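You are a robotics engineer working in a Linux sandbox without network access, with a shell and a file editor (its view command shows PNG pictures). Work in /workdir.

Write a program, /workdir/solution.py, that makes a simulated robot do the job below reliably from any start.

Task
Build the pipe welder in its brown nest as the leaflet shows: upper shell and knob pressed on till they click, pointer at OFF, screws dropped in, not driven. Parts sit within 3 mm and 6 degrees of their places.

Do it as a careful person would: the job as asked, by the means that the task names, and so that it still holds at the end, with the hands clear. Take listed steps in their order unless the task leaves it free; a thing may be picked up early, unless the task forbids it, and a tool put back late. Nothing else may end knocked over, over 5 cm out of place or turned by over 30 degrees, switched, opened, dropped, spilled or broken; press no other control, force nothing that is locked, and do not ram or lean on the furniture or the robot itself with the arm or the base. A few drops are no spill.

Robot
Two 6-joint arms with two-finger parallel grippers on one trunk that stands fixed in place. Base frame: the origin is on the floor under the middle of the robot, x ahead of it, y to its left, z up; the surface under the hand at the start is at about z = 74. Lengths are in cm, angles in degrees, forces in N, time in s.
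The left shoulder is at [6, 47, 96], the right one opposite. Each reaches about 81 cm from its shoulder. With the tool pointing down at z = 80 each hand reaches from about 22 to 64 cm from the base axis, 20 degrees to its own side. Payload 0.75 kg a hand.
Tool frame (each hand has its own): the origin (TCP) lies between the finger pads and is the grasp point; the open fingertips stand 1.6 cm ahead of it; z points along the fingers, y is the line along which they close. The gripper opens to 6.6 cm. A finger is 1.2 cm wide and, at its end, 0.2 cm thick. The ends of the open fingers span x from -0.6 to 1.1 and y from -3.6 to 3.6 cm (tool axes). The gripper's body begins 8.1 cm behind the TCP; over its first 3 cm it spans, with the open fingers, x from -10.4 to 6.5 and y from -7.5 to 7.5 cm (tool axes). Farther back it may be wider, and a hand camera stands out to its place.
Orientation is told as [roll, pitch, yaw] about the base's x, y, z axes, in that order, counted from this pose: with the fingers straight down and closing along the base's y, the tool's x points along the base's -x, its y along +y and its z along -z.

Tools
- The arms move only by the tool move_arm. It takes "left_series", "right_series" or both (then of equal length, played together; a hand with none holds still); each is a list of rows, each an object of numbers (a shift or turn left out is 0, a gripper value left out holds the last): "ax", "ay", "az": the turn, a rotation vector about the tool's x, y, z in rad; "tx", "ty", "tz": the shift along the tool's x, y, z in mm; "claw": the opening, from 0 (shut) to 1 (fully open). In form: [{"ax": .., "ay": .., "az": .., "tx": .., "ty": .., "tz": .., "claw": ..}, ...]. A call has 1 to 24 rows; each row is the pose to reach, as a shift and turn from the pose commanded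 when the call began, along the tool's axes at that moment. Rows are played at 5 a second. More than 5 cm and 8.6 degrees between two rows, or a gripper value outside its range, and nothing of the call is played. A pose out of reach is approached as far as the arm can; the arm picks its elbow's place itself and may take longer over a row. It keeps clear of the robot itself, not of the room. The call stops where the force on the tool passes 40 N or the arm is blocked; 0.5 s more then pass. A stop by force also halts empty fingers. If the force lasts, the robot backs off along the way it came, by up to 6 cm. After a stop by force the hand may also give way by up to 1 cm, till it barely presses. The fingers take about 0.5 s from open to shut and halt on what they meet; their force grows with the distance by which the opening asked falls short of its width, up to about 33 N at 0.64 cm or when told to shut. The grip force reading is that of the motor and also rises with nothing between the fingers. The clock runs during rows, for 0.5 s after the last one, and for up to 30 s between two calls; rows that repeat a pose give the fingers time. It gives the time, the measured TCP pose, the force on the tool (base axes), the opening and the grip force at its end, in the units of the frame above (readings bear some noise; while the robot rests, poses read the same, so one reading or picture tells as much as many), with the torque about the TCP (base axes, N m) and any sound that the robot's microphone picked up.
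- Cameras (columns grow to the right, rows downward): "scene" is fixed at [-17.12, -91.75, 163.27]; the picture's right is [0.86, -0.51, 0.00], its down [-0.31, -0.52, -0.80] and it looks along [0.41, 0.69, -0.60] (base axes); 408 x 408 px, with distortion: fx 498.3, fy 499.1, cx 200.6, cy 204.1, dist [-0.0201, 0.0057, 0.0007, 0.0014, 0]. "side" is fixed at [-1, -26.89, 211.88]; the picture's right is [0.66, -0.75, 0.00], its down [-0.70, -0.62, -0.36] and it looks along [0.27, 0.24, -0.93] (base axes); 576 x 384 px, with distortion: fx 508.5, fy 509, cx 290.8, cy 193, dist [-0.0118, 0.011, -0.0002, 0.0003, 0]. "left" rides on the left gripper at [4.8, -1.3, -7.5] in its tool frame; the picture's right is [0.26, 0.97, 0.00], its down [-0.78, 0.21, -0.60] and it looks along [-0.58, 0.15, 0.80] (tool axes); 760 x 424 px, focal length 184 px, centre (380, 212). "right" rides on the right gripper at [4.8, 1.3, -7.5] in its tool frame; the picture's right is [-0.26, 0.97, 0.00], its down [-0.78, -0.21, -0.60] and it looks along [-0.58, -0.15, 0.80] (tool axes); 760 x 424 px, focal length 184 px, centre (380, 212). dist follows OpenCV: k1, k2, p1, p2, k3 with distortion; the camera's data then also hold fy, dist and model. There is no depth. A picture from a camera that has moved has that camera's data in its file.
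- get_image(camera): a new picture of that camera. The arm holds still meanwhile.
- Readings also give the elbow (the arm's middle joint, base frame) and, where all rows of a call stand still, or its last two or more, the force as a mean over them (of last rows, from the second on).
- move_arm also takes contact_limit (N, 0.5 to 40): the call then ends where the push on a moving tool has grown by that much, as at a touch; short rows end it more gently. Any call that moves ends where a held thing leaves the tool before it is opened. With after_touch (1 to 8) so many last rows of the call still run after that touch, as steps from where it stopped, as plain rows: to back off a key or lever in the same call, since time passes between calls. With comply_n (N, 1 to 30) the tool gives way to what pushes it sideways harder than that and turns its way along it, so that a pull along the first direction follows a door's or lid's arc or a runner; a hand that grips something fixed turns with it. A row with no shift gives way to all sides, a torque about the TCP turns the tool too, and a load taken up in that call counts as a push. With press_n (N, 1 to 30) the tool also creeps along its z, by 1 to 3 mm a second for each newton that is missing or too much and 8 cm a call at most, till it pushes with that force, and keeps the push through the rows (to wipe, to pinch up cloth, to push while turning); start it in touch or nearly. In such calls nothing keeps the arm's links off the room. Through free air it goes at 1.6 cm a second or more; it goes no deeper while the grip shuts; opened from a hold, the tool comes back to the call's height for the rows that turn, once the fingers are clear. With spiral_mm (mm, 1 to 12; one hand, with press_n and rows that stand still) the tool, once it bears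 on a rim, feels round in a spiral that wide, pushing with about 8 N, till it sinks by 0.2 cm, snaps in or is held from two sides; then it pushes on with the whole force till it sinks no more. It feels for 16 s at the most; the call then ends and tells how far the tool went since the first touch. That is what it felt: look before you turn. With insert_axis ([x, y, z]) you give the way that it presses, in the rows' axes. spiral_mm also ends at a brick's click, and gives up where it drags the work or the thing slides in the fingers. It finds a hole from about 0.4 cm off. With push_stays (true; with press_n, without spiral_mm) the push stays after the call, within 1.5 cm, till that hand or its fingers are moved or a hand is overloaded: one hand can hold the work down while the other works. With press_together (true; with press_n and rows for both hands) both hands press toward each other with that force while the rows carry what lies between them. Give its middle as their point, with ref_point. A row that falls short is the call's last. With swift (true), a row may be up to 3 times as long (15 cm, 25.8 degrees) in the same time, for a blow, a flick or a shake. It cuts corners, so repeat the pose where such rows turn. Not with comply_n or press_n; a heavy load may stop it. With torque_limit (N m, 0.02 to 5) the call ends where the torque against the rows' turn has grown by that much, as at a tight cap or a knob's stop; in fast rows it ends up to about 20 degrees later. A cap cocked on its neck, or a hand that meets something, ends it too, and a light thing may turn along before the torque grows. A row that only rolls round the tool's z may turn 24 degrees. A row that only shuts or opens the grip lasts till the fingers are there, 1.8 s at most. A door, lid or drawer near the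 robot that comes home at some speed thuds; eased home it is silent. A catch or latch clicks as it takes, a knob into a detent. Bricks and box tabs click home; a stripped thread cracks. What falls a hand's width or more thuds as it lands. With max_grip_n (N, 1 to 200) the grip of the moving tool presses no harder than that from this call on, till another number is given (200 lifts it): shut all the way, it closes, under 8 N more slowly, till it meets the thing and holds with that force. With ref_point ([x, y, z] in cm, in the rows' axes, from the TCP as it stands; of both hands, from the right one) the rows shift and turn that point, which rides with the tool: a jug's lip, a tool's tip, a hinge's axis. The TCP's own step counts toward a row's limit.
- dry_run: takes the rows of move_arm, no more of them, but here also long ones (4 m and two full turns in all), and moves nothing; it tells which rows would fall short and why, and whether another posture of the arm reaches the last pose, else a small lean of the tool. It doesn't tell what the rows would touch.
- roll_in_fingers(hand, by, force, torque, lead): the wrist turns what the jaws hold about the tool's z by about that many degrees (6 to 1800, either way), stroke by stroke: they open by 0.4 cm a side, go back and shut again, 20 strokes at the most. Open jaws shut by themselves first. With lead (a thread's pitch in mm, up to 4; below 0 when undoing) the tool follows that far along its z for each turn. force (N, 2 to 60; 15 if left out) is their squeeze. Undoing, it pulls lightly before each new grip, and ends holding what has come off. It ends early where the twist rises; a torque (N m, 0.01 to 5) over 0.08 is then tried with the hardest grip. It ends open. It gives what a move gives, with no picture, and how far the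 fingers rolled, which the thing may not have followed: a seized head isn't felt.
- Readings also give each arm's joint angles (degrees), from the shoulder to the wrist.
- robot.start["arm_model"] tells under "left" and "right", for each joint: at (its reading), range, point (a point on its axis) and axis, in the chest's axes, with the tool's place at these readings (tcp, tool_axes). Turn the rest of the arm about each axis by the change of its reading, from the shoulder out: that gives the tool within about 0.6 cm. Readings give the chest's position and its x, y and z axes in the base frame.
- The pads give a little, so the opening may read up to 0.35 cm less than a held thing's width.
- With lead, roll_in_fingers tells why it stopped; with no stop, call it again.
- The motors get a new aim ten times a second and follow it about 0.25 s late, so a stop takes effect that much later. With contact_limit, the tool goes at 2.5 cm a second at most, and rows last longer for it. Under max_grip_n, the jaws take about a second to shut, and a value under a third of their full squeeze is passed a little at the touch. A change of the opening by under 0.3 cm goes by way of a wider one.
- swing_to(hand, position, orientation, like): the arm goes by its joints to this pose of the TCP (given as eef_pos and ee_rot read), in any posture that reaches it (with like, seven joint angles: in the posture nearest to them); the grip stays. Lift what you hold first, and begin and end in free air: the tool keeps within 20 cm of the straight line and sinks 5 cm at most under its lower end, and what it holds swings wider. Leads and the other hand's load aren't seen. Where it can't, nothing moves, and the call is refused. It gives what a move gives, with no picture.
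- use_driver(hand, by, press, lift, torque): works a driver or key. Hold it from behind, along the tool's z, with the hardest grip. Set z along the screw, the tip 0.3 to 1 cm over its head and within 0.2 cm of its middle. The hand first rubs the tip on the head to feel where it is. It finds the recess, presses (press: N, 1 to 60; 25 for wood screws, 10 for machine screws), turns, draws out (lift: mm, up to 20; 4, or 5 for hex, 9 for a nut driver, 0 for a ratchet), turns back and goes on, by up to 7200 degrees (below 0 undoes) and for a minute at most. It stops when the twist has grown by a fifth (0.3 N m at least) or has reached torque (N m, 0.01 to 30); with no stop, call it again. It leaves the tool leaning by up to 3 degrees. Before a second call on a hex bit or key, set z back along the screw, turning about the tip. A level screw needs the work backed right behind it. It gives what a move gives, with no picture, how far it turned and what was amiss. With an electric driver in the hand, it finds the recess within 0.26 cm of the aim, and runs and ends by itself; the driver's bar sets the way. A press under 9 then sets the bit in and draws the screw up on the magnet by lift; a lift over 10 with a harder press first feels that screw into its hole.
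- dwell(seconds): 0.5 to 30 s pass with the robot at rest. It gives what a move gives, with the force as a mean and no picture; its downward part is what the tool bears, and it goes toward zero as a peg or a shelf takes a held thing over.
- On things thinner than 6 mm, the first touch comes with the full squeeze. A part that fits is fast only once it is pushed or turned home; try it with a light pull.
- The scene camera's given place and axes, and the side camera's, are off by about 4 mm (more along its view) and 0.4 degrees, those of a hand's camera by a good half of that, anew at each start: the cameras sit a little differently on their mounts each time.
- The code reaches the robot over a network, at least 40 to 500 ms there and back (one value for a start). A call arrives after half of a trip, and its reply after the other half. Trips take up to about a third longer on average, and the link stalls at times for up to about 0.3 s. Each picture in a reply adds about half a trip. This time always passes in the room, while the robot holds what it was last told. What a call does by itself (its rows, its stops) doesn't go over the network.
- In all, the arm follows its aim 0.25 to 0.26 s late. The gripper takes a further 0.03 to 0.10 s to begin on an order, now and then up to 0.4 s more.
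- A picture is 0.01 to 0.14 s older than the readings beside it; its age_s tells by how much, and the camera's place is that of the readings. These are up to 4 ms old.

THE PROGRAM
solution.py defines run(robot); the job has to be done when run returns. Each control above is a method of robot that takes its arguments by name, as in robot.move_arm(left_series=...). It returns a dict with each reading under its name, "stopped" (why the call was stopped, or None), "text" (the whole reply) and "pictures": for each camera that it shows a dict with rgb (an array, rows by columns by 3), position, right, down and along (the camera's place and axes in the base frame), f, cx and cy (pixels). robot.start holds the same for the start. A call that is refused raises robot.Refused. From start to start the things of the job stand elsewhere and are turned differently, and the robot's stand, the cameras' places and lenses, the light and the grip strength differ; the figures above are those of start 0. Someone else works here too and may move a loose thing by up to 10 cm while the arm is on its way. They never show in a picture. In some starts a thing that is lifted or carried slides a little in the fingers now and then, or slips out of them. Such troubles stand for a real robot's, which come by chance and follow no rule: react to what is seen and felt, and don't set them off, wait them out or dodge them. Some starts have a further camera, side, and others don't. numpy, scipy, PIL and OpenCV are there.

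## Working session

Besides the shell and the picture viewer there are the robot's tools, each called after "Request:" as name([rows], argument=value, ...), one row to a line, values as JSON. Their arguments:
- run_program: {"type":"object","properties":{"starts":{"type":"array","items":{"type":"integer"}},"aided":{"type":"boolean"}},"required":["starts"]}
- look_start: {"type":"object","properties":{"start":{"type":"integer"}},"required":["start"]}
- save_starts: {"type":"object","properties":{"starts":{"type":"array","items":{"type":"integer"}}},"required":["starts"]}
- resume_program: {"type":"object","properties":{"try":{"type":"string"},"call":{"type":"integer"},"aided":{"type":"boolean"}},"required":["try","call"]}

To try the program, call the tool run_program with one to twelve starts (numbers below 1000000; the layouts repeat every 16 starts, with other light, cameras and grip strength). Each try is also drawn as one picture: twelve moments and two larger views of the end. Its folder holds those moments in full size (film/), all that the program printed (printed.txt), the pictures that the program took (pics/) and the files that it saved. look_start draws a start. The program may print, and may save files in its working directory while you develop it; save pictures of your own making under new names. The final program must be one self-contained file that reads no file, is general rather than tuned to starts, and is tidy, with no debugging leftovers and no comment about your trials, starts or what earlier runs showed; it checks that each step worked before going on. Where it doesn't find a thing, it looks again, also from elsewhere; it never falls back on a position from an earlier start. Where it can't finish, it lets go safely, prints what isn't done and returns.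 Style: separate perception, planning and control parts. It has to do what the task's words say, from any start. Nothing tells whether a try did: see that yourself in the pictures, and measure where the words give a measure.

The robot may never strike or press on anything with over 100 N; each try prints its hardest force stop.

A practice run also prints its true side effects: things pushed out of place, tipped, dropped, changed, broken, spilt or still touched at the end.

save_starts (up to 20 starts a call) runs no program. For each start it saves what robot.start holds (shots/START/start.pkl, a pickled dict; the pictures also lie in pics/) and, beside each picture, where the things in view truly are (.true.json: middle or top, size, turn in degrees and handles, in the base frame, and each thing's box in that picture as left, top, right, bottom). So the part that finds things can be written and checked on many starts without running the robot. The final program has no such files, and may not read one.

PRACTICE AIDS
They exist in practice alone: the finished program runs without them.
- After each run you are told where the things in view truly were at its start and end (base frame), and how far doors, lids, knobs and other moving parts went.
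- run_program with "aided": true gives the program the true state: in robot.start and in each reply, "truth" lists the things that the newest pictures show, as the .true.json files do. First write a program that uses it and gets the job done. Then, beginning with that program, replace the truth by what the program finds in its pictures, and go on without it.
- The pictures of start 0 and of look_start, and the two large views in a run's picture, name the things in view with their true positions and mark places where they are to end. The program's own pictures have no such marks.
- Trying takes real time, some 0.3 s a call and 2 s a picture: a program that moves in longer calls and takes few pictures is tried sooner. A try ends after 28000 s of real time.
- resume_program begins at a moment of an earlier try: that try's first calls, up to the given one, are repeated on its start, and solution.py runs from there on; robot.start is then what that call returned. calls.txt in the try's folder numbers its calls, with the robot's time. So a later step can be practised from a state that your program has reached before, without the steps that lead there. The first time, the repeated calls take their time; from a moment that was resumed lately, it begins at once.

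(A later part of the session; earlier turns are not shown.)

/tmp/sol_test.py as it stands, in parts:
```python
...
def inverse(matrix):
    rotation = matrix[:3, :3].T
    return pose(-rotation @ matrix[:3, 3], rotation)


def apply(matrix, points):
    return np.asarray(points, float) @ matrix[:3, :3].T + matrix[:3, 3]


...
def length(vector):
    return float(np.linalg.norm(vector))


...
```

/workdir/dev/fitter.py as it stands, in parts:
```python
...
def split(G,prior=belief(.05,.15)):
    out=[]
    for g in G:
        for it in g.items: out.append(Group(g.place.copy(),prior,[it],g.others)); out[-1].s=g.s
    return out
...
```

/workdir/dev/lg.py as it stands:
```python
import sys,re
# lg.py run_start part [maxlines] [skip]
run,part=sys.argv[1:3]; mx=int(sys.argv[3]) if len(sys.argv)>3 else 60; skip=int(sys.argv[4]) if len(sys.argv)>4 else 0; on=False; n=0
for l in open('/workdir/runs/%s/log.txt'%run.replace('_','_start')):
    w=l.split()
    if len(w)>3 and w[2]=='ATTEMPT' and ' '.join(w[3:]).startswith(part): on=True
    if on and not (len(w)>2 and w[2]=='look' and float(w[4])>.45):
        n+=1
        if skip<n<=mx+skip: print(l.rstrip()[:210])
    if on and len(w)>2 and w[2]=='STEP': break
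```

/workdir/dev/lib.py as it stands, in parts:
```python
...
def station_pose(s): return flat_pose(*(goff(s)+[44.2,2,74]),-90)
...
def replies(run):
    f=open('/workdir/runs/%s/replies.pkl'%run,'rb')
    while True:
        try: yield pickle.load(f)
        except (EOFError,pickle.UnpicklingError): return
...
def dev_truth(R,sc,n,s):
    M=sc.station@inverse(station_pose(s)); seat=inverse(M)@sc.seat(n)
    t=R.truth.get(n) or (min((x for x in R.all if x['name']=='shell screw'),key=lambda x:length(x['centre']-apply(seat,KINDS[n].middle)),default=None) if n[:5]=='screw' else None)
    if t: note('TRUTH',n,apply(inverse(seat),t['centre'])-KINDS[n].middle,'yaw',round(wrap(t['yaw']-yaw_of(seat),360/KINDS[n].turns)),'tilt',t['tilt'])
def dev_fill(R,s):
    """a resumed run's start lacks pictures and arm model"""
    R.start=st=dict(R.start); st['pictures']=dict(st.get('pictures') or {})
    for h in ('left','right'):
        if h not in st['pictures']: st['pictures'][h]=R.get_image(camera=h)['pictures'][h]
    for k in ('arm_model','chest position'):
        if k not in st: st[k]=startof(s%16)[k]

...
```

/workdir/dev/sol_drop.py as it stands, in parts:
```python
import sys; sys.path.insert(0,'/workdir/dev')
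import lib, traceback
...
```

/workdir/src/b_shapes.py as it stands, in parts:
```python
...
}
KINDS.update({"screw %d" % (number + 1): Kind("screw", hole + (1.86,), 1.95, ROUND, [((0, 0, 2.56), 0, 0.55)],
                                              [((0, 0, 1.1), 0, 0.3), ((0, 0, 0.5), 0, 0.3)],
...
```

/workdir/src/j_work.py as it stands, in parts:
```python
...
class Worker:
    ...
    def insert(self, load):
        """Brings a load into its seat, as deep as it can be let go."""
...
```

```bash
cd /workdir && sed -n '/ATTEMPT screw 5 2/,$p' runs/032_start57/log.txt | grep -v -E " look | share " | cut -c1-150 | head -50; for s in 56 58; do echo "=== $s"; sed -n '/DEVDROP/,$p' runs/032_start$s/log.txt | grep -v -E " look | share " | cut -c1-150 | head -50; done
```

```text
1530 c898 ATTEMPT screw 5 2 
1541 c902 standing screw 5 sc 0.3 q -0.09 sup 0.38 [2.4 1.4 11.4|18.0 -17.3 0.1] True #163
1541 c902 PLAN screw 5 right 0.55 16 0 True 33.04 
1547 c904 measure screw 5 0.20 42 [-0.0 -0.0 0.0|0.1 0.1 0.1] #164
1547 c904 shows screw 5 -0.67 of 0.5 
1547 c904 MISHAP the screw 5 isn't where it was 
1547 c904 ATTEMPT screw 5 3 
1562 c911 standing screw 5 sc 0.3 q -0.13 sup 0.32 [2.5 0.5 11.4|17.6 -17.6 0.0] True #165
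1562 c911 PLAN screw 5 right 0.55 32 0 True 40.60 
1569 c913 measure screw 5 0.11 45 [-0.2 0.2 -0.1|0.0 0.2 0.0] #166
1569 c913 shows screw 5 -0.52 of 0.6 
1569 c913 MISHAP the screw 5 isn't where it was 
1569 c913 ATTEMPT screw 5 4 
1584 c920 standing screw 5 sc 0.3 q -0.10 sup 0.37 [-1.1 0.9 11.7|25.6 0.3 0.1] True #167
1584 c920 PLAN screw 5 right 0.55 16 0 True 39.55 
1590 c922 measure screw 5 0.14 41 [0.3 0.1 -0.2|-0.5 0.4 0.1] #168
1590 c922 shows screw 5 -0.60 of 0.5 
1590 c922 MISHAP the screw 5 isn't where it was 
1590 c922 ATTEMPT screw 5 5 
1605 c929 standing screw 5 sc 0.3 q -0.14 sup 0.32 [-1.0 1.2 11.6|24.9 -0.1 -0.0] True #169
1605 c929 PLAN screw 5 right 0.55 32 0 True 45.11 
1610 c931 measure screw 5 0.14 45 [0.0 -0.0 0.1|0.1 -0.0 -0.0] #170
1610 c931 shows screw 5 -0.58 of 0.6 
1610 c931 MISHAP the screw 5 isn't where it was 
1610 c931 ATTEMPT screw 5 6 
1625 c938 standing screw 5 sc 0.3 q -0.12 sup 0.34 [2.4 1.4 11.3|18.0 -17.3 0.1] True #171
1625 c938 PLAN screw 5 right 0.55 16 0 True 63.07 
1631 c940 measure screw 5 0.15 41 [-0.2 0.0 0.1|0.2 -0.1 0.0] #172
1631 c940 shows screw 5 -0.67 of 0.5 
1631 c940 MISHAP the screw 5 isn't where it was 
1631 c940 TRUTH screw 5 [-10.00 1.41 -0.07] yaw -1 tilt 0 
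1631 c940 STEP screw 5 False cpu 124.70 
=== 56
1576 c1103 DEVDROP [10.67 7.18 7.33] 
1578 c1105 MISHAP the screw 5 slipped out 
1578 c1105 ATTEMPT screw 5 1 
1587 c1110 litter 0.63 [9.01 8.13 0.43] 87.65 
1587 c1110 PLAN screw 5 right 0.30 90 0 False 51.96 
1593 c1112 measure screw 5 0.14 55 [0.1 -0.1 0.0|-0.0 0.0 -0.2] #193
1593 c1112 shows screw 5 -0.25 of 0.8 
1593 c1112 MISHAP the screw 5 isn't where it was 
1593 c1112 ATTEMPT screw 5 2 
1609 c1119 litter 0.64 [9.19 8.08 0.22] 87.14 
1609 c1119 PLAN screw 5 right 0.55 70 0 False 77.12 
1615 c1121 measure screw 5 0.29 69 [0.7 -0.2 -0.0|0.0 -0.0 0.4] #194
1615 c1121 shows screw 5 -0.23 of 0.9 
1615 c1121 MISHAP the screw 5 isn't where it was 
1615 c1121 ATTEMPT screw 5 3 
1628 c1127 litter 0.76 [9.18 8.08 0.22] 87.14 
1628 c1127 PLAN screw 5 right 0.55 70 0 False 87.11 
1632 c1129 measure screw 5 0.36 64 [0.5 -0.4 -0.0|0.0 -0.0 0.3] #195
1640 c1135 near screw 5 1.05 [-0.07 0.04 -0.12] 0.60 
1644 c1139 grip screw 5 0.42 32.60 2.30 
1648 c1143 out [0.19 0.16 1.50] [4.70 3.90 -4.40] 0.45 11.20 
1660 c1151 open 1.75 1.75 0.10 -2.00 
1662 c1152 ATTEMPT screw 5 4 
1673 c1157 litter 0.96 [16.05 -2.95 1.22] 87.14 
1673 c1157 PLAN screw 5 right 0.55 46 0 True 58.78 
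1679 c1159 measure screw 5 0.24 60 [0.1 0.6 0.0|-0.0 -0.0 0.1] #196
1679 c1159 shows screw 5 0.07 of 0.8 
1679 c1159 MISHAP the screw 5 isn't where it was 
1679 c1159 ATTEMPT screw 5 5 
1694 c1166 litter 0.96 [15.97 -3.00 1.22] 87.14 
1694 c1166 PLAN screw 5 right 0.55 46 0 True 68.79 
1700 c1168 measure screw 5 0.25 61 [0.0 0.1 0.0|-0.0 -0.0 0.4] #197
1700 c1168 shows screw 5 0.08 of 0.8 
1700 c1168 MISHAP the screw 5 isn't where it was 
1700 c1168 ATTEMPT screw 5 6 
1715 c1175 litter 0.95 [16.00 -3.03 1.22] 87.14 
1715 c1175 PLAN screw 5 right 0.55 46 0 True 78.78 
1721 c1177 measure screw 5 0.23 60 [0.4 0.4 0.0|0.0 0.0 0.2] #198
1721 c1177 shows screw 5 0.07 of 0.8 
1721 c1177 MISHAP the screw 5 isn't where it was 
1721 c1177 TRUTH screw 5 [2.55 -6.36 -3.05] yaw 0 tilt 86 
1721 c1177 STEP screw 5 False cpu 130.48 
=== 58
1360 c830 DEVDROP [12.28 3.39 7.61] 
1362 c832 MISHAP the screw 5 slipped out 
1362 c832 ATTEMPT screw 5 1 
1371 c837 litter 0.37 [12.29 3.57 5.06] 87.14 
1380 c841 standing screw 5 sc 0.1 q -0.90 sup 0.23 [0.3 0.0 0.2|-0.0 0.3 0.0] False #152
1380 c841 litter 0.52 [11.87 3.56 5.73] 101.57 
1380 c841 PLAN screw 5 right 0.30 90 0 False 38.38 
1387 c843 measure screw 5 0.10 62 [-0.4 0.0 -0.1|-0.0 -0.0 -0.1] #153
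1387 c843 shows screw 5 -0.59 of 0.8 
1387 c843 MISHAP the screw 5 isn't where it was 
1387 c843 ATTEMPT screw 5 2 
1397 c849 standing screw 5 sc 0.1 q -0.90 sup 0.18 [0.1 -0.1 0.1|0.1 0.2 -0.0] False #154
1397 c849 litter 0.39 [11.30 3.55 4.99] 71.67 
1408 c853 standing screw 5 sc 0.0 q -0.88 sup 0.13 [1.6 1.4 11.7|32.0 -30.6 0.4] False #155
1408 c853 litter 0.41 [8.79 12.30 0.62] 87.14 
1421 c863 litter 0.46 [2.20 0.14 5.06] 67.02 
1472 c897 litter 0.33 [-22.73 6.38 0.82] 87.14 
1530 c931 litter 0.32 [-22.00 5.68 0.82] 87.14 
1530 c931 TRUTH screw 5 [-8.51 -8.35 -0.05] yaw -1 tilt 0 
1530 c931 STEP screw 5 False cpu 145.97 
```

```bash
cd /workdir && for s in 59 60 62 64 66 67; do echo "=== $s"; sed -n '/ATTEMPT screw 5 0/,$p' runs/032_start$s/log.txt | grep -v -E " look | share |ATTEMPT|measure upper" | cut -c1-130 | tail -n +5 | head -48; done
```

```text
=== 59
1291 c872 out [-0.13 0.01 1.15] [0.20 0.50 -4.10] 0.50 12.90 
1295 c874 DEVDROP [10.78 7.52 7.06] 
1297 c876 MISHAP the screw 5 slipped out 
1305 c881 litter 0.63 [10.18 8.20 0.22] 87.14 
1305 c881 PLAN screw 5 right 0.30 90 0 False 43.77 
1312 c883 measure screw 5 0.27 53 [-0.6 -0.3 -0.0|-0.0 -0.0 0.3] #166
1312 c883 shows screw 5 -0.03 of 0.8 
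1312 c883 MISHAP the screw 5 isn't where it was 
1326 c889 litter 0.65 [10.36 8.13 0.77] 63.93 
1326 c889 PLAN screw 5 right 0.55 46 0 True 63.66 
1331 c891 measure screw 5 0.34 61 [0.3 0.1 -0.1|0.3 -0.1 0.4] #167
1331 c891 shows screw 5 0.15 of 0.8 
1340 c899 near screw 5 1.05 [-0.08 -0.09 -0.28] 0.00 
1341 c900 STOPPED stopped in row 1 (right hand): the held thing left the tool; the commanded pose is now the measured one 
1341 c900 MISHAP stopped in row 1 (right hand): the held thing left the tool; the commanded pose is now the measured one 
1356 c908 litter 0.65 [10.43 8.50 0.22] 87.14 
1356 c908 PLAN screw 5 right 0.55 90 0 False 60.31 
1360 c910 measure screw 5 0.36 73 [-0.2 0.1 0.0|-0.0 0.0 0.0] #168
1368 c917 near screw 5 1.05 [-0.02 -0.03 -0.11] -0.30 
1372 c921 grip screw 5 0.43 13.10 3.90 
1376 c926 out [0.24 0.20 1.33] [8.70 4.70 -3.70] 0.43 13.80 
1389 c934 open 1.75 1.76 0.00 -1.30 
1399 c939 litter 0.87 [19.95 -3.02 0.22] 87.14 
1399 c939 PLAN screw 5 right 0.55 52 0 True 71.74 
1404 c941 measure screw 5 0.30 64 [0.0 0.0 -0.0|-0.0 -0.0 0.1] #169
1404 c941 shows screw 5 -0.14 of 0.9 
1404 c941 MISHAP the screw 5 isn't where it was 
1417 c947 litter 0.86 [19.95 -3.15 0.22] 87.14 
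1417 c947 PLAN screw 5 right 0.55 52 0 True 81.73 
1422 c949 measure screw 5 0.38 61 [0.4 -0.2 0.0|0.0 0.0 -0.2] #170
1428 c955 near screw 5 1.95 [-0.05 -0.09 -0.04] -1.80 
1432 c959 grip screw 5 0.43 25.40 2.60 
1436 c964 out [0.05 0.10 1.26] [0.90 2.10 -3.40] 0.47 10.50 
1444 c967 rod 0.43 [0.16 0.19] 1.49 9.76 #171
1453 c976 TRY screw 5 no [-0.20 0.34] (-0.9 -0.1 -1.5 F6) 
1456 c979 stood (-0.2 -0.1 -1.3 F6) 2.68 
1459 c982 rod 0.47 [0.16 0.11] 1.38 8.00 #173
1471 c994 TRY screw 5 no [-0.38 2.08] (-2.4 -0.0 -1.5 F6) 
1474 c997 stood (-2.0 -0.3 -1.8 F5) 4.82 
1477 c1000 rod 0.43 [-0.07 0.01] 1.37 3.43 #175
1489 c1012 TRY screw 5 no [-1.76 0.53] (-1.2 -1.4 -1.9 F5) 
1489 c1012 stood (0.1 -1.5 -1.6 F5) 3.49 
1492 c1015 rod 0.43 [-0.12 0.04] 1.47 2.46 #177
1503 c1027 TRY screw 5 IN [-1.71 3.15] (-3.1 -1.7 -5.7 F2) 
1503 c1028 hole [0.03 -0.16] 1.64 0.43 (-3.1 -1.7 -5.7 F2) #179
1506 c1030 down (-0.1 -0.6 -13.2 F2) 
1508 c1032 open 1.75 1.73 0.00 -1.10 
1510 c1035 standing screw 5 sc 0.8 q 0.24 sup 0.44 [0.1 -0.1 -0.5|0.2 0.1 -0.0] True #180
=== 60
1418 c877 out [-0.00 0.11 1.56] [6.70 4.00 -3.70] 0.47 16.00 
1420 c878 DEVDROP [6.87 13.56 6.06] 
1422 c880 MISHAP the screw 5 slipped out 
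1431 c885 litter 0.42 [6.24 13.81 1.90] 64.45 
1440 c889 standing screw 5 sc 0.2 q -0.76 sup 0.20 [0.2 0.1 0.2|-0.1 0.2 0.0] False #162
1440 c889 litter 0.23 [12.55 4.05 5.06] 87.14 
1451 c893 standing screw 5 sc 0.8 q 0.37 sup 0.41 [-0.4 0.2 -0.2|-0.2 -0.4 -0.0] True #163
1451 c893 PLAN screw 5 right 0.55 16 0 True 19.17 
1455 c895 measure screw 5 0.44 38 [-0.1 0.1 -0.0|-0.0 -0.0 -0.0] #164
1462 c901 near screw 5 1.60 [0.18 0.06 0.03] 0.50 
1464 c902 grip screw 5 0.43 12.80 0.00 
1468 c906 out [-0.20 -0.17 1.23] [1.80 1.60 -3.70] 0.43 13.70 
1472 c909 rod 0.43 [0.00 0.04] 1.40 1.27 #165
1489 c923 TRY screw 5 no [0.57 1.88] (-1.9 0.9 -1.0 F6) 
1489 c923 stood (-1.8 0.4 -0.8 F6) 1.09 
1492 c926 rod 0.43 [0.00 0.02] 1.37 0.92 #167
1504 c937 TRY screw 5 IN [0.35 0.04] (-0.5 0.2 -5.8 F3) 
1504 c938 hole [0.05 -0.16] 1.26 0.43 (-0.5 0.2 -5.8 F3) #169
1507 c940 down (0.0 0.1 -13.1 F2) 
1509 c942 open 1.75 1.76 0.10 -0.40 
1512 c945 standing screw 5 sc 0.8 q 0.36 sup 0.43 [0.2 0.5 0.3|-0.4 0.2 -0.0] True #170
1512 c945 TRUTH screw 5 [-0.01 0.03 -0.06] yaw -3 tilt 3 
1512 c945 STEP screw 5 True cpu 124.52 
=== 62
1135 c741 out [-0.00 -0.00 1.60] [1.20 0.60 -4.20] 0.44 17.00 
1139 c743 DEVDROP [10.88 7.42 7.21] 
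1141 c745 MISHAP the screw 5 slipped out 
1150 c750 litter 0.28 [11.16 8.52 0.22] 73.73 
1159 c754 standing screw 5 sc 0.1 q -0.89 sup 0.24 [0.1 0.2 0.2|-0.2 0.1 -0.0] False #139
1159 c754 litter 0.20 [13.71 1.50 5.06] 87.14 
1169 c758 standing screw 5 sc 0.1 q -0.68 sup 0.07 [0.0 -0.0 0.0|-0.0 0.0 0.0] False #140
1169 c758 litter 0.33 [8.78 12.30 0.62] 87.14 
1180 c768 litter 0.40 [2.56 4.80 5.06] 87.14 
1230 c802 litter 0.51 [16.46 22.20 0.22] 87.14 
1247 c806 litter 0.53 [16.60 22.02 0.22] 87.14 
1247 c806 MISHAP no hand can take the screw 5 as it lies 
1260 c811 litter 0.54 [16.50 22.00 0.22] 87.14 
1260 c811 MISHAP no hand can take the screw 5 as it lies 
1273 c816 litter 0.49 [16.56 22.23 0.23] 105.70 
1282 c820 standing screw 5 sc 0.1 q -0.87 sup 0.23 [0.1 0.2 0.1|-0.2 0.1 0.0] False #141
1282 c820 litter 0.27 [13.73 6.05 1.22] 87.14 
1292 c824 standing screw 5 sc 0.1 q -0.66 sup 0.06 [0.0 -0.0 0.0|-0.0 0.1 -0.0] False #142
1292 c824 litter 0.36 [8.72 12.35 0.62] 87.14 
1304 c834 litter 0.45 [10.45 7.19 1.22] 116.53 
1354 c868 litter 0.50 [16.43 22.22 0.22] 87.14 
1409 c902 litter 0.48 [16.45 22.66 0.22] 87.14 
1409 c902 TRUTH screw 5 [-2.76 3.98 -1.96] yaw 0 tilt 0 
1409 c902 STEP screw 5 False cpu 148.64 
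=== 64
1334 c725 out [-0.03 0.02 1.37] [9.00 7.50 -2.80] 0.45 13.80 
1338 c728 rod 0.45 [-0.05 0.02] 1.48 1.33 #137
1343 c731 DEVDROP [12.39 3.00 7.33] 
1348 c734 STOPPED stopped in row 3 (right hand): the held thing left the tool; the commanded pose is now the measured one 
1348 c734 MISHAP stopped in row 3 (right hand): the held thing left the tool; the commanded pose is now the measured one 
1358 c740 litter 0.23 [13.62 1.93 5.05] 87.14 
1368 c744 standing screw 5 sc 0.2 q -0.88 sup 0.26 [0.1 0.0 0.1|-0.1 0.2 0.0] False #139
1368 c744 litter 0.22 [14.60 2.32 5.05] 68.57 
1380 c748 standing screw 5 sc 0.1 q -0.58 sup 0.11 [3.5 1.5 18.2|32.2 -32.6 -0.1] False #140
1380 c748 litter 0.43 [8.73 11.66 0.22] 87.14 
1396 c758 litter 0.72 [9.04 9.60 0.22] 87.14 
1410 c762 litter 0.84 [9.09 9.66 0.22] 87.14 
1410 c762 PLAN screw 5 right 0.30 90 0 False 44.63 
1415 c764 measure screw 5 0.31 64 [-0.5 -0.2 -0.0|0.0 0.0 -0.1] #141
1415 c764 shows screw 5 0.18 of 0.8 
1427 c773 near screw 5 0.80 [-0.05 -0.04 -0.17] 1.90 
1432 c777 grip screw 5 0.15 0.20 1.20 
1432 c777 MISHAP the fingers missed the screw 5 
1449 c784 litter 0.82 [8.97 9.78 0.24] 75.27 
1449 c784 PLAN screw 5 right 0.55 90 0 False 47.49 
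1455 c786 measure screw 5 0.40 60 [-0.2 -0.5 -0.5|-0.2 0.1 -0.4] #142
1467 c794 near screw 5 1.05 [0.02 0.02 -0.11] -0.30 
1469 c795 STOPPED stopped in row 1 (right hand): the held thing left the tool; the commanded pose is now the measured one 
1469 c795 MISHAP stopped in row 1 (right hand): the held thing left the tool; the commanded pose is now the measured one 
1486 c803 litter 0.80 [8.88 9.73 0.22] 87.14 
1486 c803 PLAN screw 5 right 0.30 90 0 False 54.60 
1492 c805 measure screw 5 0.35 68 [-0.0 -0.1 -0.0|-0.0 -0.0 -0.1] #143
1502 c812 near screw 5 0.80 [-0.03 -0.01 -0.17] 1.70 
1507 c816 grip screw 5 0.21 0.10 1.60 
1513 c821 MISHAP the screw 5 slipped out 
1528 c827 litter 0.73 [8.55 9.84 0.22] 87.14 
1528 c827 PLAN screw 5 right 0.55 90 0 False 60.41 
1533 c829 measure screw 5 0.35 76 [-0.4 -0.4 -0.0|-0.0 0.0 -0.2] #144
1544 c836 near screw 5 1.05 [-0.06 -0.07 -0.18] 1.70 
1550 c840 grip screw 5 0.45 13.70 1.80 
1553 c843 out [0.29 0.27 1.58] [9.40 8.80 -3.00] 0.45 13.40 
1572 c852 open 1.75 1.74 0.00 -0.70 
1587 c858 litter 0.89 [30.06 -6.95 0.22] 87.14 
1587 c858 PLAN screw 5 right 0.55 46 0 True 58.58 
1593 c860 measure screw 5 0.35 62 [-0.0 -0.3 -0.0|0.0 -0.0 -0.6] #145
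1593 c860 shows screw 5 -0.09 of 0.8 
1593 c860 MISHAP the screw 5 isn't where it was 
1611 c867 litter 0.85 [30.02 -7.00 0.22] 87.14 
1611 c867 PLAN screw 5 right 0.55 46 0 True 68.59 
1618 c869 measure screw 5 0.33 64 [0.4 -0.4 -0.0|0.0 0.0 0.1] #146
1618 c869 shows screw 5 -0.23 of 0.8 
1618 c869 MISHAP the screw 5 isn't where it was 
1618 c869 TRUTH screw 5 [-10.32 -3.23 -0.05] yaw -1 tilt 1 
=== 66
1565 c903 out [-0.01 0.02 1.61] [1.90 1.70 -4.30] 0.44 17.70 
1567 c904 DEVDROP [6.90 13.59 5.95] 
1569 c906 MISHAP the screw 5 slipped out 
1578 c911 litter 0.38 [9.31 13.62 0.62] 87.14 
1588 c915 standing screw 5 sc 0.1 q -0.86 sup 0.23 [-0.0 0.1 -0.0|-0.0 -0.0 -0.0] False #154
1588 c915 litter 0.23 [11.55 4.05 5.06] 87.14 
1600 c919 standing screw 5 sc 0.1 q -0.49 sup 0.10 [-0.1 -3.0 11.4|-25.0 0.0 0.0] False #155
1600 c919 litter 0.38 [9.38 13.71 0.62] 103.12 
1614 c929 litter 0.65 [11.81 13.88 0.22] 87.14 
1626 c933 litter 0.79 [11.82 13.88 0.22] 87.14 
1626 c933 PLAN screw 5 right 0.55 52 0 True 62.39 
1636 c936 measure screw 5 0.37 58 [0.3 0.1 -0.0|-0.0 0.0 0.3] #156
1646 c943 near screw 5 1.95 [0.04 -0.09 -0.04] 0.60 
1652 c947 grip screw 5 0.48 20.60 1.10 
1659 c953 out [-0.06 0.25 1.54] [4.90 2.10 -4.10] 0.48 21.10 
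1669 c957 rod 0.48 [0.37 -0.15] 1.29 11.34 #157
1686 c970 TRY screw 5 IN [-0.69 0.07] (-0.1 -1.4 -6.2 F1) 
1686 c971 hole [0.00 -0.15] 1.30 0.48 (-0.1 -1.4 -6.2 F1) #159
1689 c972 down (-0.4 -0.1 -13.3 F2) 
1691 c974 open 1.75 1.73 0.00 -1.50 
1695 c977 standing screw 5 sc 0.5 q 0.01 sup 0.34 [0.0 -0.0 -0.0|-0.0 -0.0 -0.0] True #160
1695 c977 TRUTH screw 5 [0.10 0.05 -0.05] yaw 7 tilt 5 
1695 c977 STEP screw 5 True cpu 110.78 
=== 67
1093 c731 out [-0.13 0.09 1.51] [6.80 -7.00 -4.40] 0.45 13.90 
1097 c734 rod 0.45 [0.00 0.03] 1.39 0.84 #137
1100 c737 DEVDROP [12.10 3.32 7.92] 
1103 c739 MISHAP the screw 5 slipped out 
1116 c745 litter 0.38 [11.09 3.48 5.03] 87.14 
1125 c749 standing screw 5 sc 0.2 q -0.61 sup 0.29 [1.3 -2.6 11.9|-44.9 -0.2 0.1] True #139
1125 c749 PLAN screw 5 left 0.55 24 0 True 24.22 
1134 c752 measure screw 5 0.18 36 [0.2 0.0 -0.0|-0.1 0.2 -0.1] #140
1134 c752 shows screw 5 -0.03 of 0.5 
1134 c752 MISHAP the screw 5 isn't where it was 
1149 c759 standing screw 5 sc 0.2 q -0.89 sup 0.26 [0.0 -0.0 0.1|0.0 0.1 -0.0] False #141
1149 c759 litter 0.54 [11.12 3.68 5.36] 91.26 
1149 c759 PLAN screw 5 right 0.55 40 0 True 51.38 
1155 c761 measure screw 5 0.21 59 [-0.6 0.1 0.0|-0.0 0.0 -0.5] #142
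1155 c761 shows screw 5 -0.28 of 0.8 
1155 c761 MISHAP the screw 5 isn't where it was 
1168 c768 standing screw 5 sc 0.2 q -0.74 sup 0.24 [0.1 -0.1 0.1|0.1 0.1 -0.0] False #143
1168 c768 litter 0.52 [11.08 3.65 5.46] 87.14 
1168 c768 PLAN screw 5 right 0.55 40 0 True 54.64 
1175 c770 measure screw 5 0.18 59 [-0.1 -0.1 -0.0|0.0 -0.0 0.1] #144
1175 c770 shows screw 5 -0.23 of 0.8 
1175 c770 MISHAP the screw 5 isn't where it was 
1189 c777 standing screw 5 sc 0.2 q -0.77 sup 0.24 [0.1 -0.1 0.1|0.1 0.1 0.0] False #145
1189 c777 litter 0.39 [12.22 3.72 5.03] 87.14 
1199 c781 standing screw 5 sc 0.0 q -0.83 sup 0.07 [-0.1 -0.0 -0.1|0.0 -0.1 0.0] False #146
1199 c781 litter 0.38 [8.88 12.27 0.62] 87.14 
1212 c791 litter 0.39 [9.82 13.55 0.62] 109.82 
1259 c825 litter 0.35 [2.07 -0.08 5.04] 74.24 
1311 c859 litter 0.32 [16.59 -5.80 1.22] 87.14 
1311 c859 TRUTH screw 5 [-11.58 -8.22 -0.04] yaw -4 tilt 0 
1311 c859 STEP screw 5 False cpu 127.79 
```

```bash
cd /workdir && cat > /tmp/ts.py <<'EOF'
import sys; sys.path.insert(0,'/workdir/dev')
from lib import *
# screws that are neither in the rack nor seated, in the station frame, whenever they change
for run in sys.argv[1:]:
    s=int(run.split('_')[1]); S=inverse(station_pose(s)); n=-1; seen=[]
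    good=[KINDS['screw %d'%k].home[:3,3]+[0,0,1.36] for k in range(1,6)]+[apply(SHELL_IN_NEST@KINDS['screw %d'%k].seat,[0,0,1.33]) for k in range(1,6)]
    print('==',run)
    for k,kw,o in replies(run.replace('_','_start')):
        if o is None: continue
        n+=1
        if k!='get_image': continue
        t=o.get('truth'); t=t['things'] if isinstance(t,dict) else t or []
        for x in t:
            if x['name']=='shell screw':
                p=apply(S,x['centre'])
                if min(length(p-g) for g in good)>.35 and (x['tilt']>25) and all(length(p-q)>.3 for q in seen):
                    seen.append(p); print('  c%d'%n,p.round(2),'yaw',x['yaw'],'tilt',x['tilt'],x['size'])
EOF
python /tmp/ts.py 032_{56,57,58,59,60,61,62,63,64,65,66,67}
```

```text
== 032_56
  c1026 [ 2.1 -4.6  5. ] yaw -153.0 tilt 85 [0.5, 0.6, 2.7]
  c1110 [9.2 8.1 0.2] yaw -111.0 tilt 86 [0.5, 0.6, 2.7]
  c1146 [15.9 -3.1  2.9] yaw -123.0 tilt 92 [0.5, 0.6, 2.7]
  c1159 [16.  -3.   1.2] yaw -30.0 tilt 86 [0.5, 0.6, 2.7]
== 032_57
  c829 [ 8.3 10.7  0.2] yaw 85.0 tilt 86 [0.5, 0.6, 2.7]
  c875 [13.8  3.1  7.7] yaw 113.0 tilt 44 [0.5, 0.6, 2.7]
  c888 [13.8  3.   6. ] yaw 114.0 tilt 44 [0.5, 0.6, 2.7]
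  c898 [14.6  3.9  4.9] yaw 48.0 tilt 82 [0.5, 0.6, 2.7]
== 032_58
== 032_59
  c879 [10.3  8.1  0.7] yaw 53.0 tilt 62 [0.5, 0.6, 2.7]
  c906 [10.4  8.4  0.2] yaw -178.0 tilt 86 [0.5, 0.6, 2.7]
  c929 [20.3 -2.8  1.9] yaw 90.0 tilt 89 [0.5, 0.6, 2.7]
  c937 [20.  -3.   0.2] yaw 90.0 tilt 86 [0.5, 0.6, 2.7]
== 032_60
== 032_61
  c1003 [13.5 -1.5  1.2] yaw 113.0 tilt 86 [0.5, 0.6, 2.7]
  c1061 [13.2 -1.5  1.2] yaw 114.0 tilt 86 [0.5, 0.6, 2.7]
  c1109 [33.8 -3.2  1.7] yaw 3.0 tilt 88 [0.5, 0.6, 2.7]
== 032_62
== 032_63
  c571 [7.7 9.8 0.2] yaw -170.0 tilt 86 [0.5, 0.6, 2.7]
  c788 [ 8.7 16.3  0.2] yaw -5.0 tilt 86 [0.5, 0.6, 2.7]
== 032_64
  c738 [9.  9.6 0.2] yaw -42.0 tilt 86 [0.5, 0.6, 2.7]
  c825 [8.6 9.8 0.2] yaw -53.0 tilt 86 [0.5, 0.6, 2.7]
  c847 [30.1 -6.9  1.7] yaw 177.0 tilt 89 [0.5, 0.6, 2.7]
  c856 [30.1 -7.   0.2] yaw 92.0 tilt 86 [0.5, 0.6, 2.7]
== 032_65
  c774 [12.3  9.1  0.2] yaw -180.0 tilt 86 [0.5, 0.6, 2.7]
== 032_66
  c909 [11.8 13.8  0.4] yaw 166.0 tilt 95 [0.5, 0.6, 2.7]
== 032_67
```

```bash
cd /workdir && echo 61; python dev/lg.py 032_61 "screw 2" 60 | grep -v -E " look | share |measure upper" | cut -c1-150 | head -40; echo 63;  python dev/lg.py 032_63 "screw 1" 40 | grep -v -E " look | share |measure upper" | cut -c1-150 | head -24; echo 56; python dev/lg.py 032_56 "screw 3" 200 | grep -v -E " look | share |measure upper|stood" | cut -c1-150 ; echo 58; python dev/lg.py 032_58 "screw 3" 200 | grep -v -E " look | share |measure upper|stood" | cut -c1-150
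```

```text
61
1460 c827 ATTEMPT screw 2 0
1460 c827 PLAN screw 2 left 0.55 16 0 True 9.00
1463 c829 measure screw 2 0.41 40 [0.0 0.0 -0.0|0.0 -0.0 -0.0] #164
1474 c838 near screw 2 1.60 [-0.02 -0.08 -0.08] -0.70
1475 c839 grip screw 2 0.50 16.00 0.40
1479 c843 jammed [0.05 0.03 -1.01] [1.80 -1.90 -9.10]
1482 c845 jammed [0.10 0.03 -0.68] [3.40 -2.60 -9.20]
1484 c846 STOPPED stopped in row 6 (left hand): the held thing left the tool; the commanded pose is now the measured one
1484 c846 MISHAP stopped in row 6 (left hand): the held thing left the tool; the commanded pose is now the measured one
1484 c846 ATTEMPT screw 2 1
1495 c853 standing screw 2 sc 0.2 q -0.01 sup 0.21 [-1.3 -1.2 11.4|-24.7 -1.3 0.3] True #165
1495 c853 PLAN screw 2 left 0.55 16 0 True 19.55
1503 c856 measure screw 2 0.08 48 [0.1 0.0 -0.0|0.0 0.0 0.0] #166
1503 c856 shows screw 2 -0.50 of 0.6
1503 c856 MISHAP the screw 2 isn't where it was
1503 c856 ATTEMPT screw 2 2
1518 c863 standing screw 2 sc 0.2 q 0.00 sup 0.25 [-1.3 -1.1 11.4|-24.7 -1.6 0.3] True #167
1518 c863 PLAN screw 2 left 0.55 16 0 True 29.79
1524 c865 measure screw 2 0.09 47 [0.2 0.0 -0.0|0.1 -0.2 0.1] #168
1524 c865 shows screw 2 -0.46 of 0.6
1524 c865 MISHAP the screw 2 isn't where it was
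1524 c865 ATTEMPT screw 2 3
1539 c872 standing screw 2 sc 0.2 q 0.03 sup 0.23 [-1.3 -1.3 11.5|-24.5 -1.1 0.3] True #169
1539 c872 PLAN screw 2 left 0.55 32 0 True 35.39
1543 c874 measure screw 2 0.13 50 [-0.3 0.0 -0.0|0.0 0.0 -0.0] #170
1543 c874 shows screw 2 -0.35 of 0.7
1543 c874 MISHAP the screw 2 isn't where it was
1543 c874 ATTEMPT screw 2 4
1558 c881 standing screw 2 sc 0.2 q -0.21 sup 0.28 [2.7 -1.8 11.5|-16.5 -17.7 0.2] True #171
1558 c881 PLAN screw 2 left 0.55 16 0 True 53.01
1564 c883 measure screw 2 0.07 45 [-0.0 -0.1 -0.1|0.1 0.1 -0.0] #172
1564 c883 shows screw 2 -0.22 of 0.6
1564 c883 MISHAP the screw 2 isn't where it was
1564 c883 ATTEMPT screw 2 5
1580 c890 standing screw 2 sc 0.2 q -0.01 sup 0.22 [-1.3 -1.3 11.5|-24.7 -1.4 0.3] True #173
63
933 c539 ATTEMPT screw 1 0
933 c539 PLAN screw 1 left 0.55 24 0 True 13.37
943 c542 measure screw 1 0.36 37 [-0.0 0.0 -0.0|-0.0 -0.0 -0.0] #112
951 c548 near screw 1 1.60 [0.14 -0.04 -0.07] 0.40
953 c549 grip screw 1 0.48 14.10 0.50
956 c552 out [-0.00 -0.07 1.37] [10.60 -7.20 -4.30] 0.48 13.90
960 c555 rod 0.44 [-0.16 0.07] 1.45 4.15 #113
968 c561 TRY screw 1 no [0.93 -0.26] (0.2 0.7 0.3 F5)
973 c566 stood (2.5 3.0 -2.1 F6) 5.91
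975 c567 STOPPED stopped in row 4 (left hand): the held thing left the tool; the commanded pose is now the measured one
975 c567 MISHAP stopped in row 4 (left hand): the held thing left the tool; the commanded pose is now the measured one
975 c567 ATTEMPT screw 1 1
984 c573 standing screw 1 sc 0.1 q -0.90 sup 0.19 [-0.0 -0.0 -0.0|0.0 -0.0 0.0] False #115
984 c573 litter 0.37 [1.03 4.45 4.58] 108.79
995 c577 standing screw 1 sc 0.1 q -0.78 sup 0.12 [-0.0 0.0 -0.0|-0.0 -0.0 -0.0] False #116
995 c577 litter 0.38 [-9.28 13.28 0.62] 87.14
1008 c587 litter 0.63 [7.78 9.91 0.22] 87.14
1017 c591 litter 0.73 [7.75 9.90 0.22] 87.14
1017 c591 PLAN screw 1 right 0.30 90 0 False 44.17
1028 c594 measure screw 1 0.29 61 [-0.3 0.1 -0.0|0.0 0.0 -0.1] #117
1028 c594 shows screw 1 0.07 of 0.8
1028 c594 MISHAP the screw 1 isn't where it was
1028 c594 ATTEMPT screw 1 2
1042 c600 litter 0.87 [7.80 9.84 0.22] 87.14
56
1158 c727 ATTEMPT screw 3 0
1158 c727 PLAN screw 3 right 0.55 16 0 True 9.60
1162 c729 measure screw 3 0.36 40 [0.1 -0.1 0.0|0.0 0.0 0.0] #137
1168 c733 near screw 3 1.60 [-0.17 -0.19 -0.41] 2.00
1168 c733 MISHAP the fingers don't get round the screw 3
1168 c733 ATTEMPT screw 3 1
1178 c739 standing screw 3 sc 1.1 q 0.45 sup 0.57 [0.1 0.1 0.1|-0.1 0.2 -0.0] True #138
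1178 c739 PLAN screw 3 right 0.55 16 0 True 19.59
1182 c741 measure screw 3 0.47 42 [-0.0 -0.0 -0.0|-0.0 -0.0 0.0] #139
1191 c748 near screw 3 1.60 [-0.27 -0.14 -0.32] 0.50
1193 c749 grip screw 3 0.49 14.10 1.10
1197 c754 out [0.25 0.04 1.94] [1.30 1.00 -4.00] 0.49 15.00
1201 c757 rod 0.49 [-0.03 -0.05] 1.44 1.46 #140
1214 c770 TRY screw 3 no [-0.33 1.69] (-2.3 0.3 -1.2 F6)
1217 c773 rod 0.49 [0.00 -0.00] 1.47 3.55 #142
1229 c784 TRY screw 3 no [-0.70 -0.47] (-0.1 -0.0 -1.7 F5)
1234 c788 rod 0.49 [0.02 0.05] 1.45 2.64 #144
1243 c796 TRY screw 3 no [-0.06 1.26] (-1.0 -0.3 -1.6 F5)
1246 c799 rod 0.49 [-0.02 -0.02] 1.48 2.91 #146
1257 c808 TRY screw 3 no [-0.17 -0.14] (-0.1 -0.2 -1.2 F5)
1260 c811 rod 0.49 [0.02 -0.00] 1.49 2.99 #148
1275 c825 TRY screw 3 no [0.89 1.22] (-2.1 1.9 -1.2 F7)
1280 c829 rod 0.49 [0.02 0.04] 1.45 2.46 #150
1291 c839 TRY screw 3 no [2.33 0.46] (-0.7 2.8 -1.7 F6)
1294 c842 rod 0.49 [-0.02 -0.03] 1.45 4.76 #152
1305 c852 TRY screw 3 no [2.12 1.08] (-1.3 2.6 -1.0 F5)
1309 c856 rod 0.49 [0.05 0.04] 1.49 5.38 #154
1319 c865 TRY screw 3 no [2.05 0.63] (-0.9 2.6 -2.1 F6)
1324 c869 rod 0.49 [0.12 0.04] 1.47 4.11 #156
1334 c878 TRY screw 3 no [-0.59 0.65] (-0.9 -0.4 -1.7 F5)
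1338 c882 rod 0.49 [0.02 0.05] 1.48 3.94 #158
1349 c892 TRY screw 3 no [0.36 0.42] (-0.8 2.0 -2.5 F6)
1353 c896 rod 0.49 [0.02 0.04] 1.46 4.48 #160
1365 c907 TRY screw 3 no [0.29 -1.53] (1.2 0.9 -2.5 F5)
1369 c911 rod 0.49 [-0.02 0.02] 1.40 5.41 #162
1381 c922 TRY screw 3 no [2.79 -2.44] (2.0 3.8 -3.0 F6)
1386 c926 rod 0.49 [0.02 -0.03] 1.40 8.00 #164
1397 c937 TRY screw 3 IN [-3.93 0.47] (-0.6 -3.7 -6.9 F4)
1397 c938 hole [0.04 -0.61] 1.21 0.49 (-0.6 -3.7 -6.9 F4) #166
1401 c941 rod 0.49 [0.00 -0.00] 1.43 8.26 #167
1412 c951 TRY screw 3 no [1.98 -3.22] (2.9 2.5 -3.3 F5)
1414 c953 hole [-0.20 -0.02] 1.43 0.49 (3.3 1.7 -5.9 F4) #169
1416 c955 down (-1.3 0.8 -7.0 F9)
1420 c958 rod 0.32 [0.07 0.14] 1.50 5.04 #170
1431 c969 TRY screw 3 IN [2.31 -0.55] (0.4 2.5 -6.3 F2)
1431 c970 hole [-0.08 -0.08] 1.30 0.32 (0.4 2.5 -6.3 F2) #172
1434 c972 STOPPED stopped in row 3 (right hand): the held thing left the tool; the commanded pose is now the measured one
1434 c972 MISHAP stopped in row 3 (right hand): the held thing left the tool; the commanded pose is now the measured one
1434 c972 ATTEMPT screw 3 2
1438 c976 rod 0.24 [0.29 0.22] 0.37 5.34 #173
1450 c987 TRY screw 3 IN [3.74 0.46] (-0.6 4.0 -6.1 F2)
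1450 c988 hole [-0.13 0.33] 1.10 0.24 (-0.6 4.0 -6.1 F2) #175
1453 c991 rod 0.24 [0.13 0.19] 0.24 7.10 #176
1467 c1003 TRY screw 3 IN [0.06 -0.69] (0.9 0.0 -5.1 F2)
1467 c1004 hole [-0.31 0.17] 1.27 0.24 (0.9 0.0 -5.1 F2) #178
1467 c1004 MISHAP the screw 3 doesn't go in
1467 c1004 ATTEMPT screw 3 3
1470 c1007 rod 0.24 [0.13 0.17] 0.23 8.37 #179
1480 c1017 TRY screw 3 IN [-2.87 -2.10] (1.8 -2.6 -6.3 F3)
1480 c1018 hole [0.00 0.09] 0.36 0.24 (1.8 -2.5 -6.3 F3) #181
1484 c1021 down (-1.4 1.1 -12.2 F3)
1486 c1023 open 1.75 1.71 0.00 0.10
1489 c1026 standing screw 3 sc 0.3 q 0.02 sup 0.22 [0.1 0.1 0.0|-0.1 0.1 -0.0] True #182
1489 c1026 TRUTH screw 3 [0.17 0.25 0.74] yaw -3 tilt 85
1489 c1026 STEP screw 3 True cpu 118.47
58
1116 c654 ATTEMPT screw 3 0
1116 c654 PLAN screw 3 left 0.55 32 0 True 18.24
1119 c656 measure screw 3 0.36 44 [-0.0 -0.1 0.0|0.0 0.0 -0.0] #131
1127 c662 near screw 3 1.60 [0.03 0.04 0.12] 0.10
1129 c663 grip screw 3 0.49 15.10 1.40
1133 c667 jammed [-0.09 0.15 -1.12] [4.90 -3.40 -8.90]
1135 c668 jammed [-0.03 0.08 -0.86] [12.10 -10.20 -8.50]
1140 c673 out [0.01 0.01 1.04] [6.30 -3.30 -11.10] 0.46 13.50
1141 c674 STOPPED stopped in row 2 (left hand): the held thing left the tool; the commanded pose is now the measured one
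1141 c674 MISHAP stopped in row 2 (left hand): the held thing left the tool; the commanded pose is now the measured one
1141 c674 ATTEMPT screw 3 1
1153 c681 standing screw 3 sc 0.5 q 0.04 sup 0.31 [-0.3 -0.1 -0.0|0.0 -0.2 -0.0] True #132
1153 c681 PLAN screw 3 left 0.55 32 0 True 28.37
1157 c683 measure screw 3 0.38 41 [-0.0 0.0 -0.0|-0.0 -0.0 -0.0] #133
1167 c690 near screw 3 1.60 [-0.04 0.11 -0.14] 0.20
1169 c691 grip screw 3 0.46 14.70 -0.90
1170 c692 STOPPED stopped in row 3 (left hand): the force on the tool passed its limit at 40 N (the readings are from after the
1170 c692 MISHAP stopped in row 3 (left hand): the force on the tool passed its limit at 40 N (the readings are from after the stop); the commanded po
1170 c692 ATTEMPT screw 3 2
1182 c699 standing screw 3 sc 0.4 q 0.25 sup 0.36 [-1.2 1.2 4.1|-1.0 -0.7 -0.0] True #134
1182 c699 PLAN screw 3 left 0.55 32 0 True 38.67
1186 c701 measure screw 3 0.32 46 [-0.2 -0.2 -0.0|0.0 -0.0 -0.0] #135
1195 c708 near screw 3 1.60 [0.12 -0.04 0.06] 0.30
1197 c709 grip screw 3 0.53 14.20 0.00
1201 c713 STOPPED stopped in row 1 (left hand): the held thing left the tool; the commanded pose is now the measured one
1201 c713 MISHAP stopped in row 1 (left hand): the held thing left the tool; the commanded pose is now the measured one
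1201 c713 ATTEMPT screw 3 3
1212 c720 standing screw 3 sc 0.4 q 0.29 sup 0.35 [-1.2 1.0 4.5|-0.5 0.4 -0.0] True #136
1212 c720 PLAN screw 3 left 0.55 32 0 True 48.71
1217 c722 measure screw 3 0.32 48 [-0.0 -0.1 -0.0|0.0 -0.0 -0.0] #137
1225 c728 near screw 3 1.60 [0.12 -0.07 -0.03] 0.60
1227 c729 grip screw 3 0.40 26.00 -0.60
1231 c733 out [-0.13 0.10 1.39] [4.00 -3.50 -3.90] 0.46 13.20
1235 c736 rod 0.43 [-0.05 0.04] 1.17 1.65 #138
1245 c744 TRY screw 3 no [0.81 -0.80] (0.4 0.9 1.7 F6)
1251 c749 rod 0.43 [-0.14 0.09] 1.00 5.60 #140
1267 c764 TRY screw 3 IN [0.98 -1.57] (1.5 0.7 -5.4 F2)
1267 c765 hole [-0.05 -0.11] 1.22 0.43 (1.5 0.7 -5.4 F2) #142
1269 c766 STOPPED stopped in row 3 (left hand): the held thing left the tool; the commanded pose is now the measured one
1269 c766 MISHAP stopped in row 3 (left hand): the held thing left the tool; the commanded pose is now the measured one
1269 c766 ATTEMPT screw 3 4
1279 c772 standing screw 3 sc 0.6 q 0.10 sup 0.39 [0.1 0.1 -0.1|-0.1 0.1 0.0] True #143
1279 c772 TRUTH screw 3 [0.06 -0.00 -0.06] yaw 0 tilt 0
1279 c772 STEP screw 3 True cpu 114.00
```

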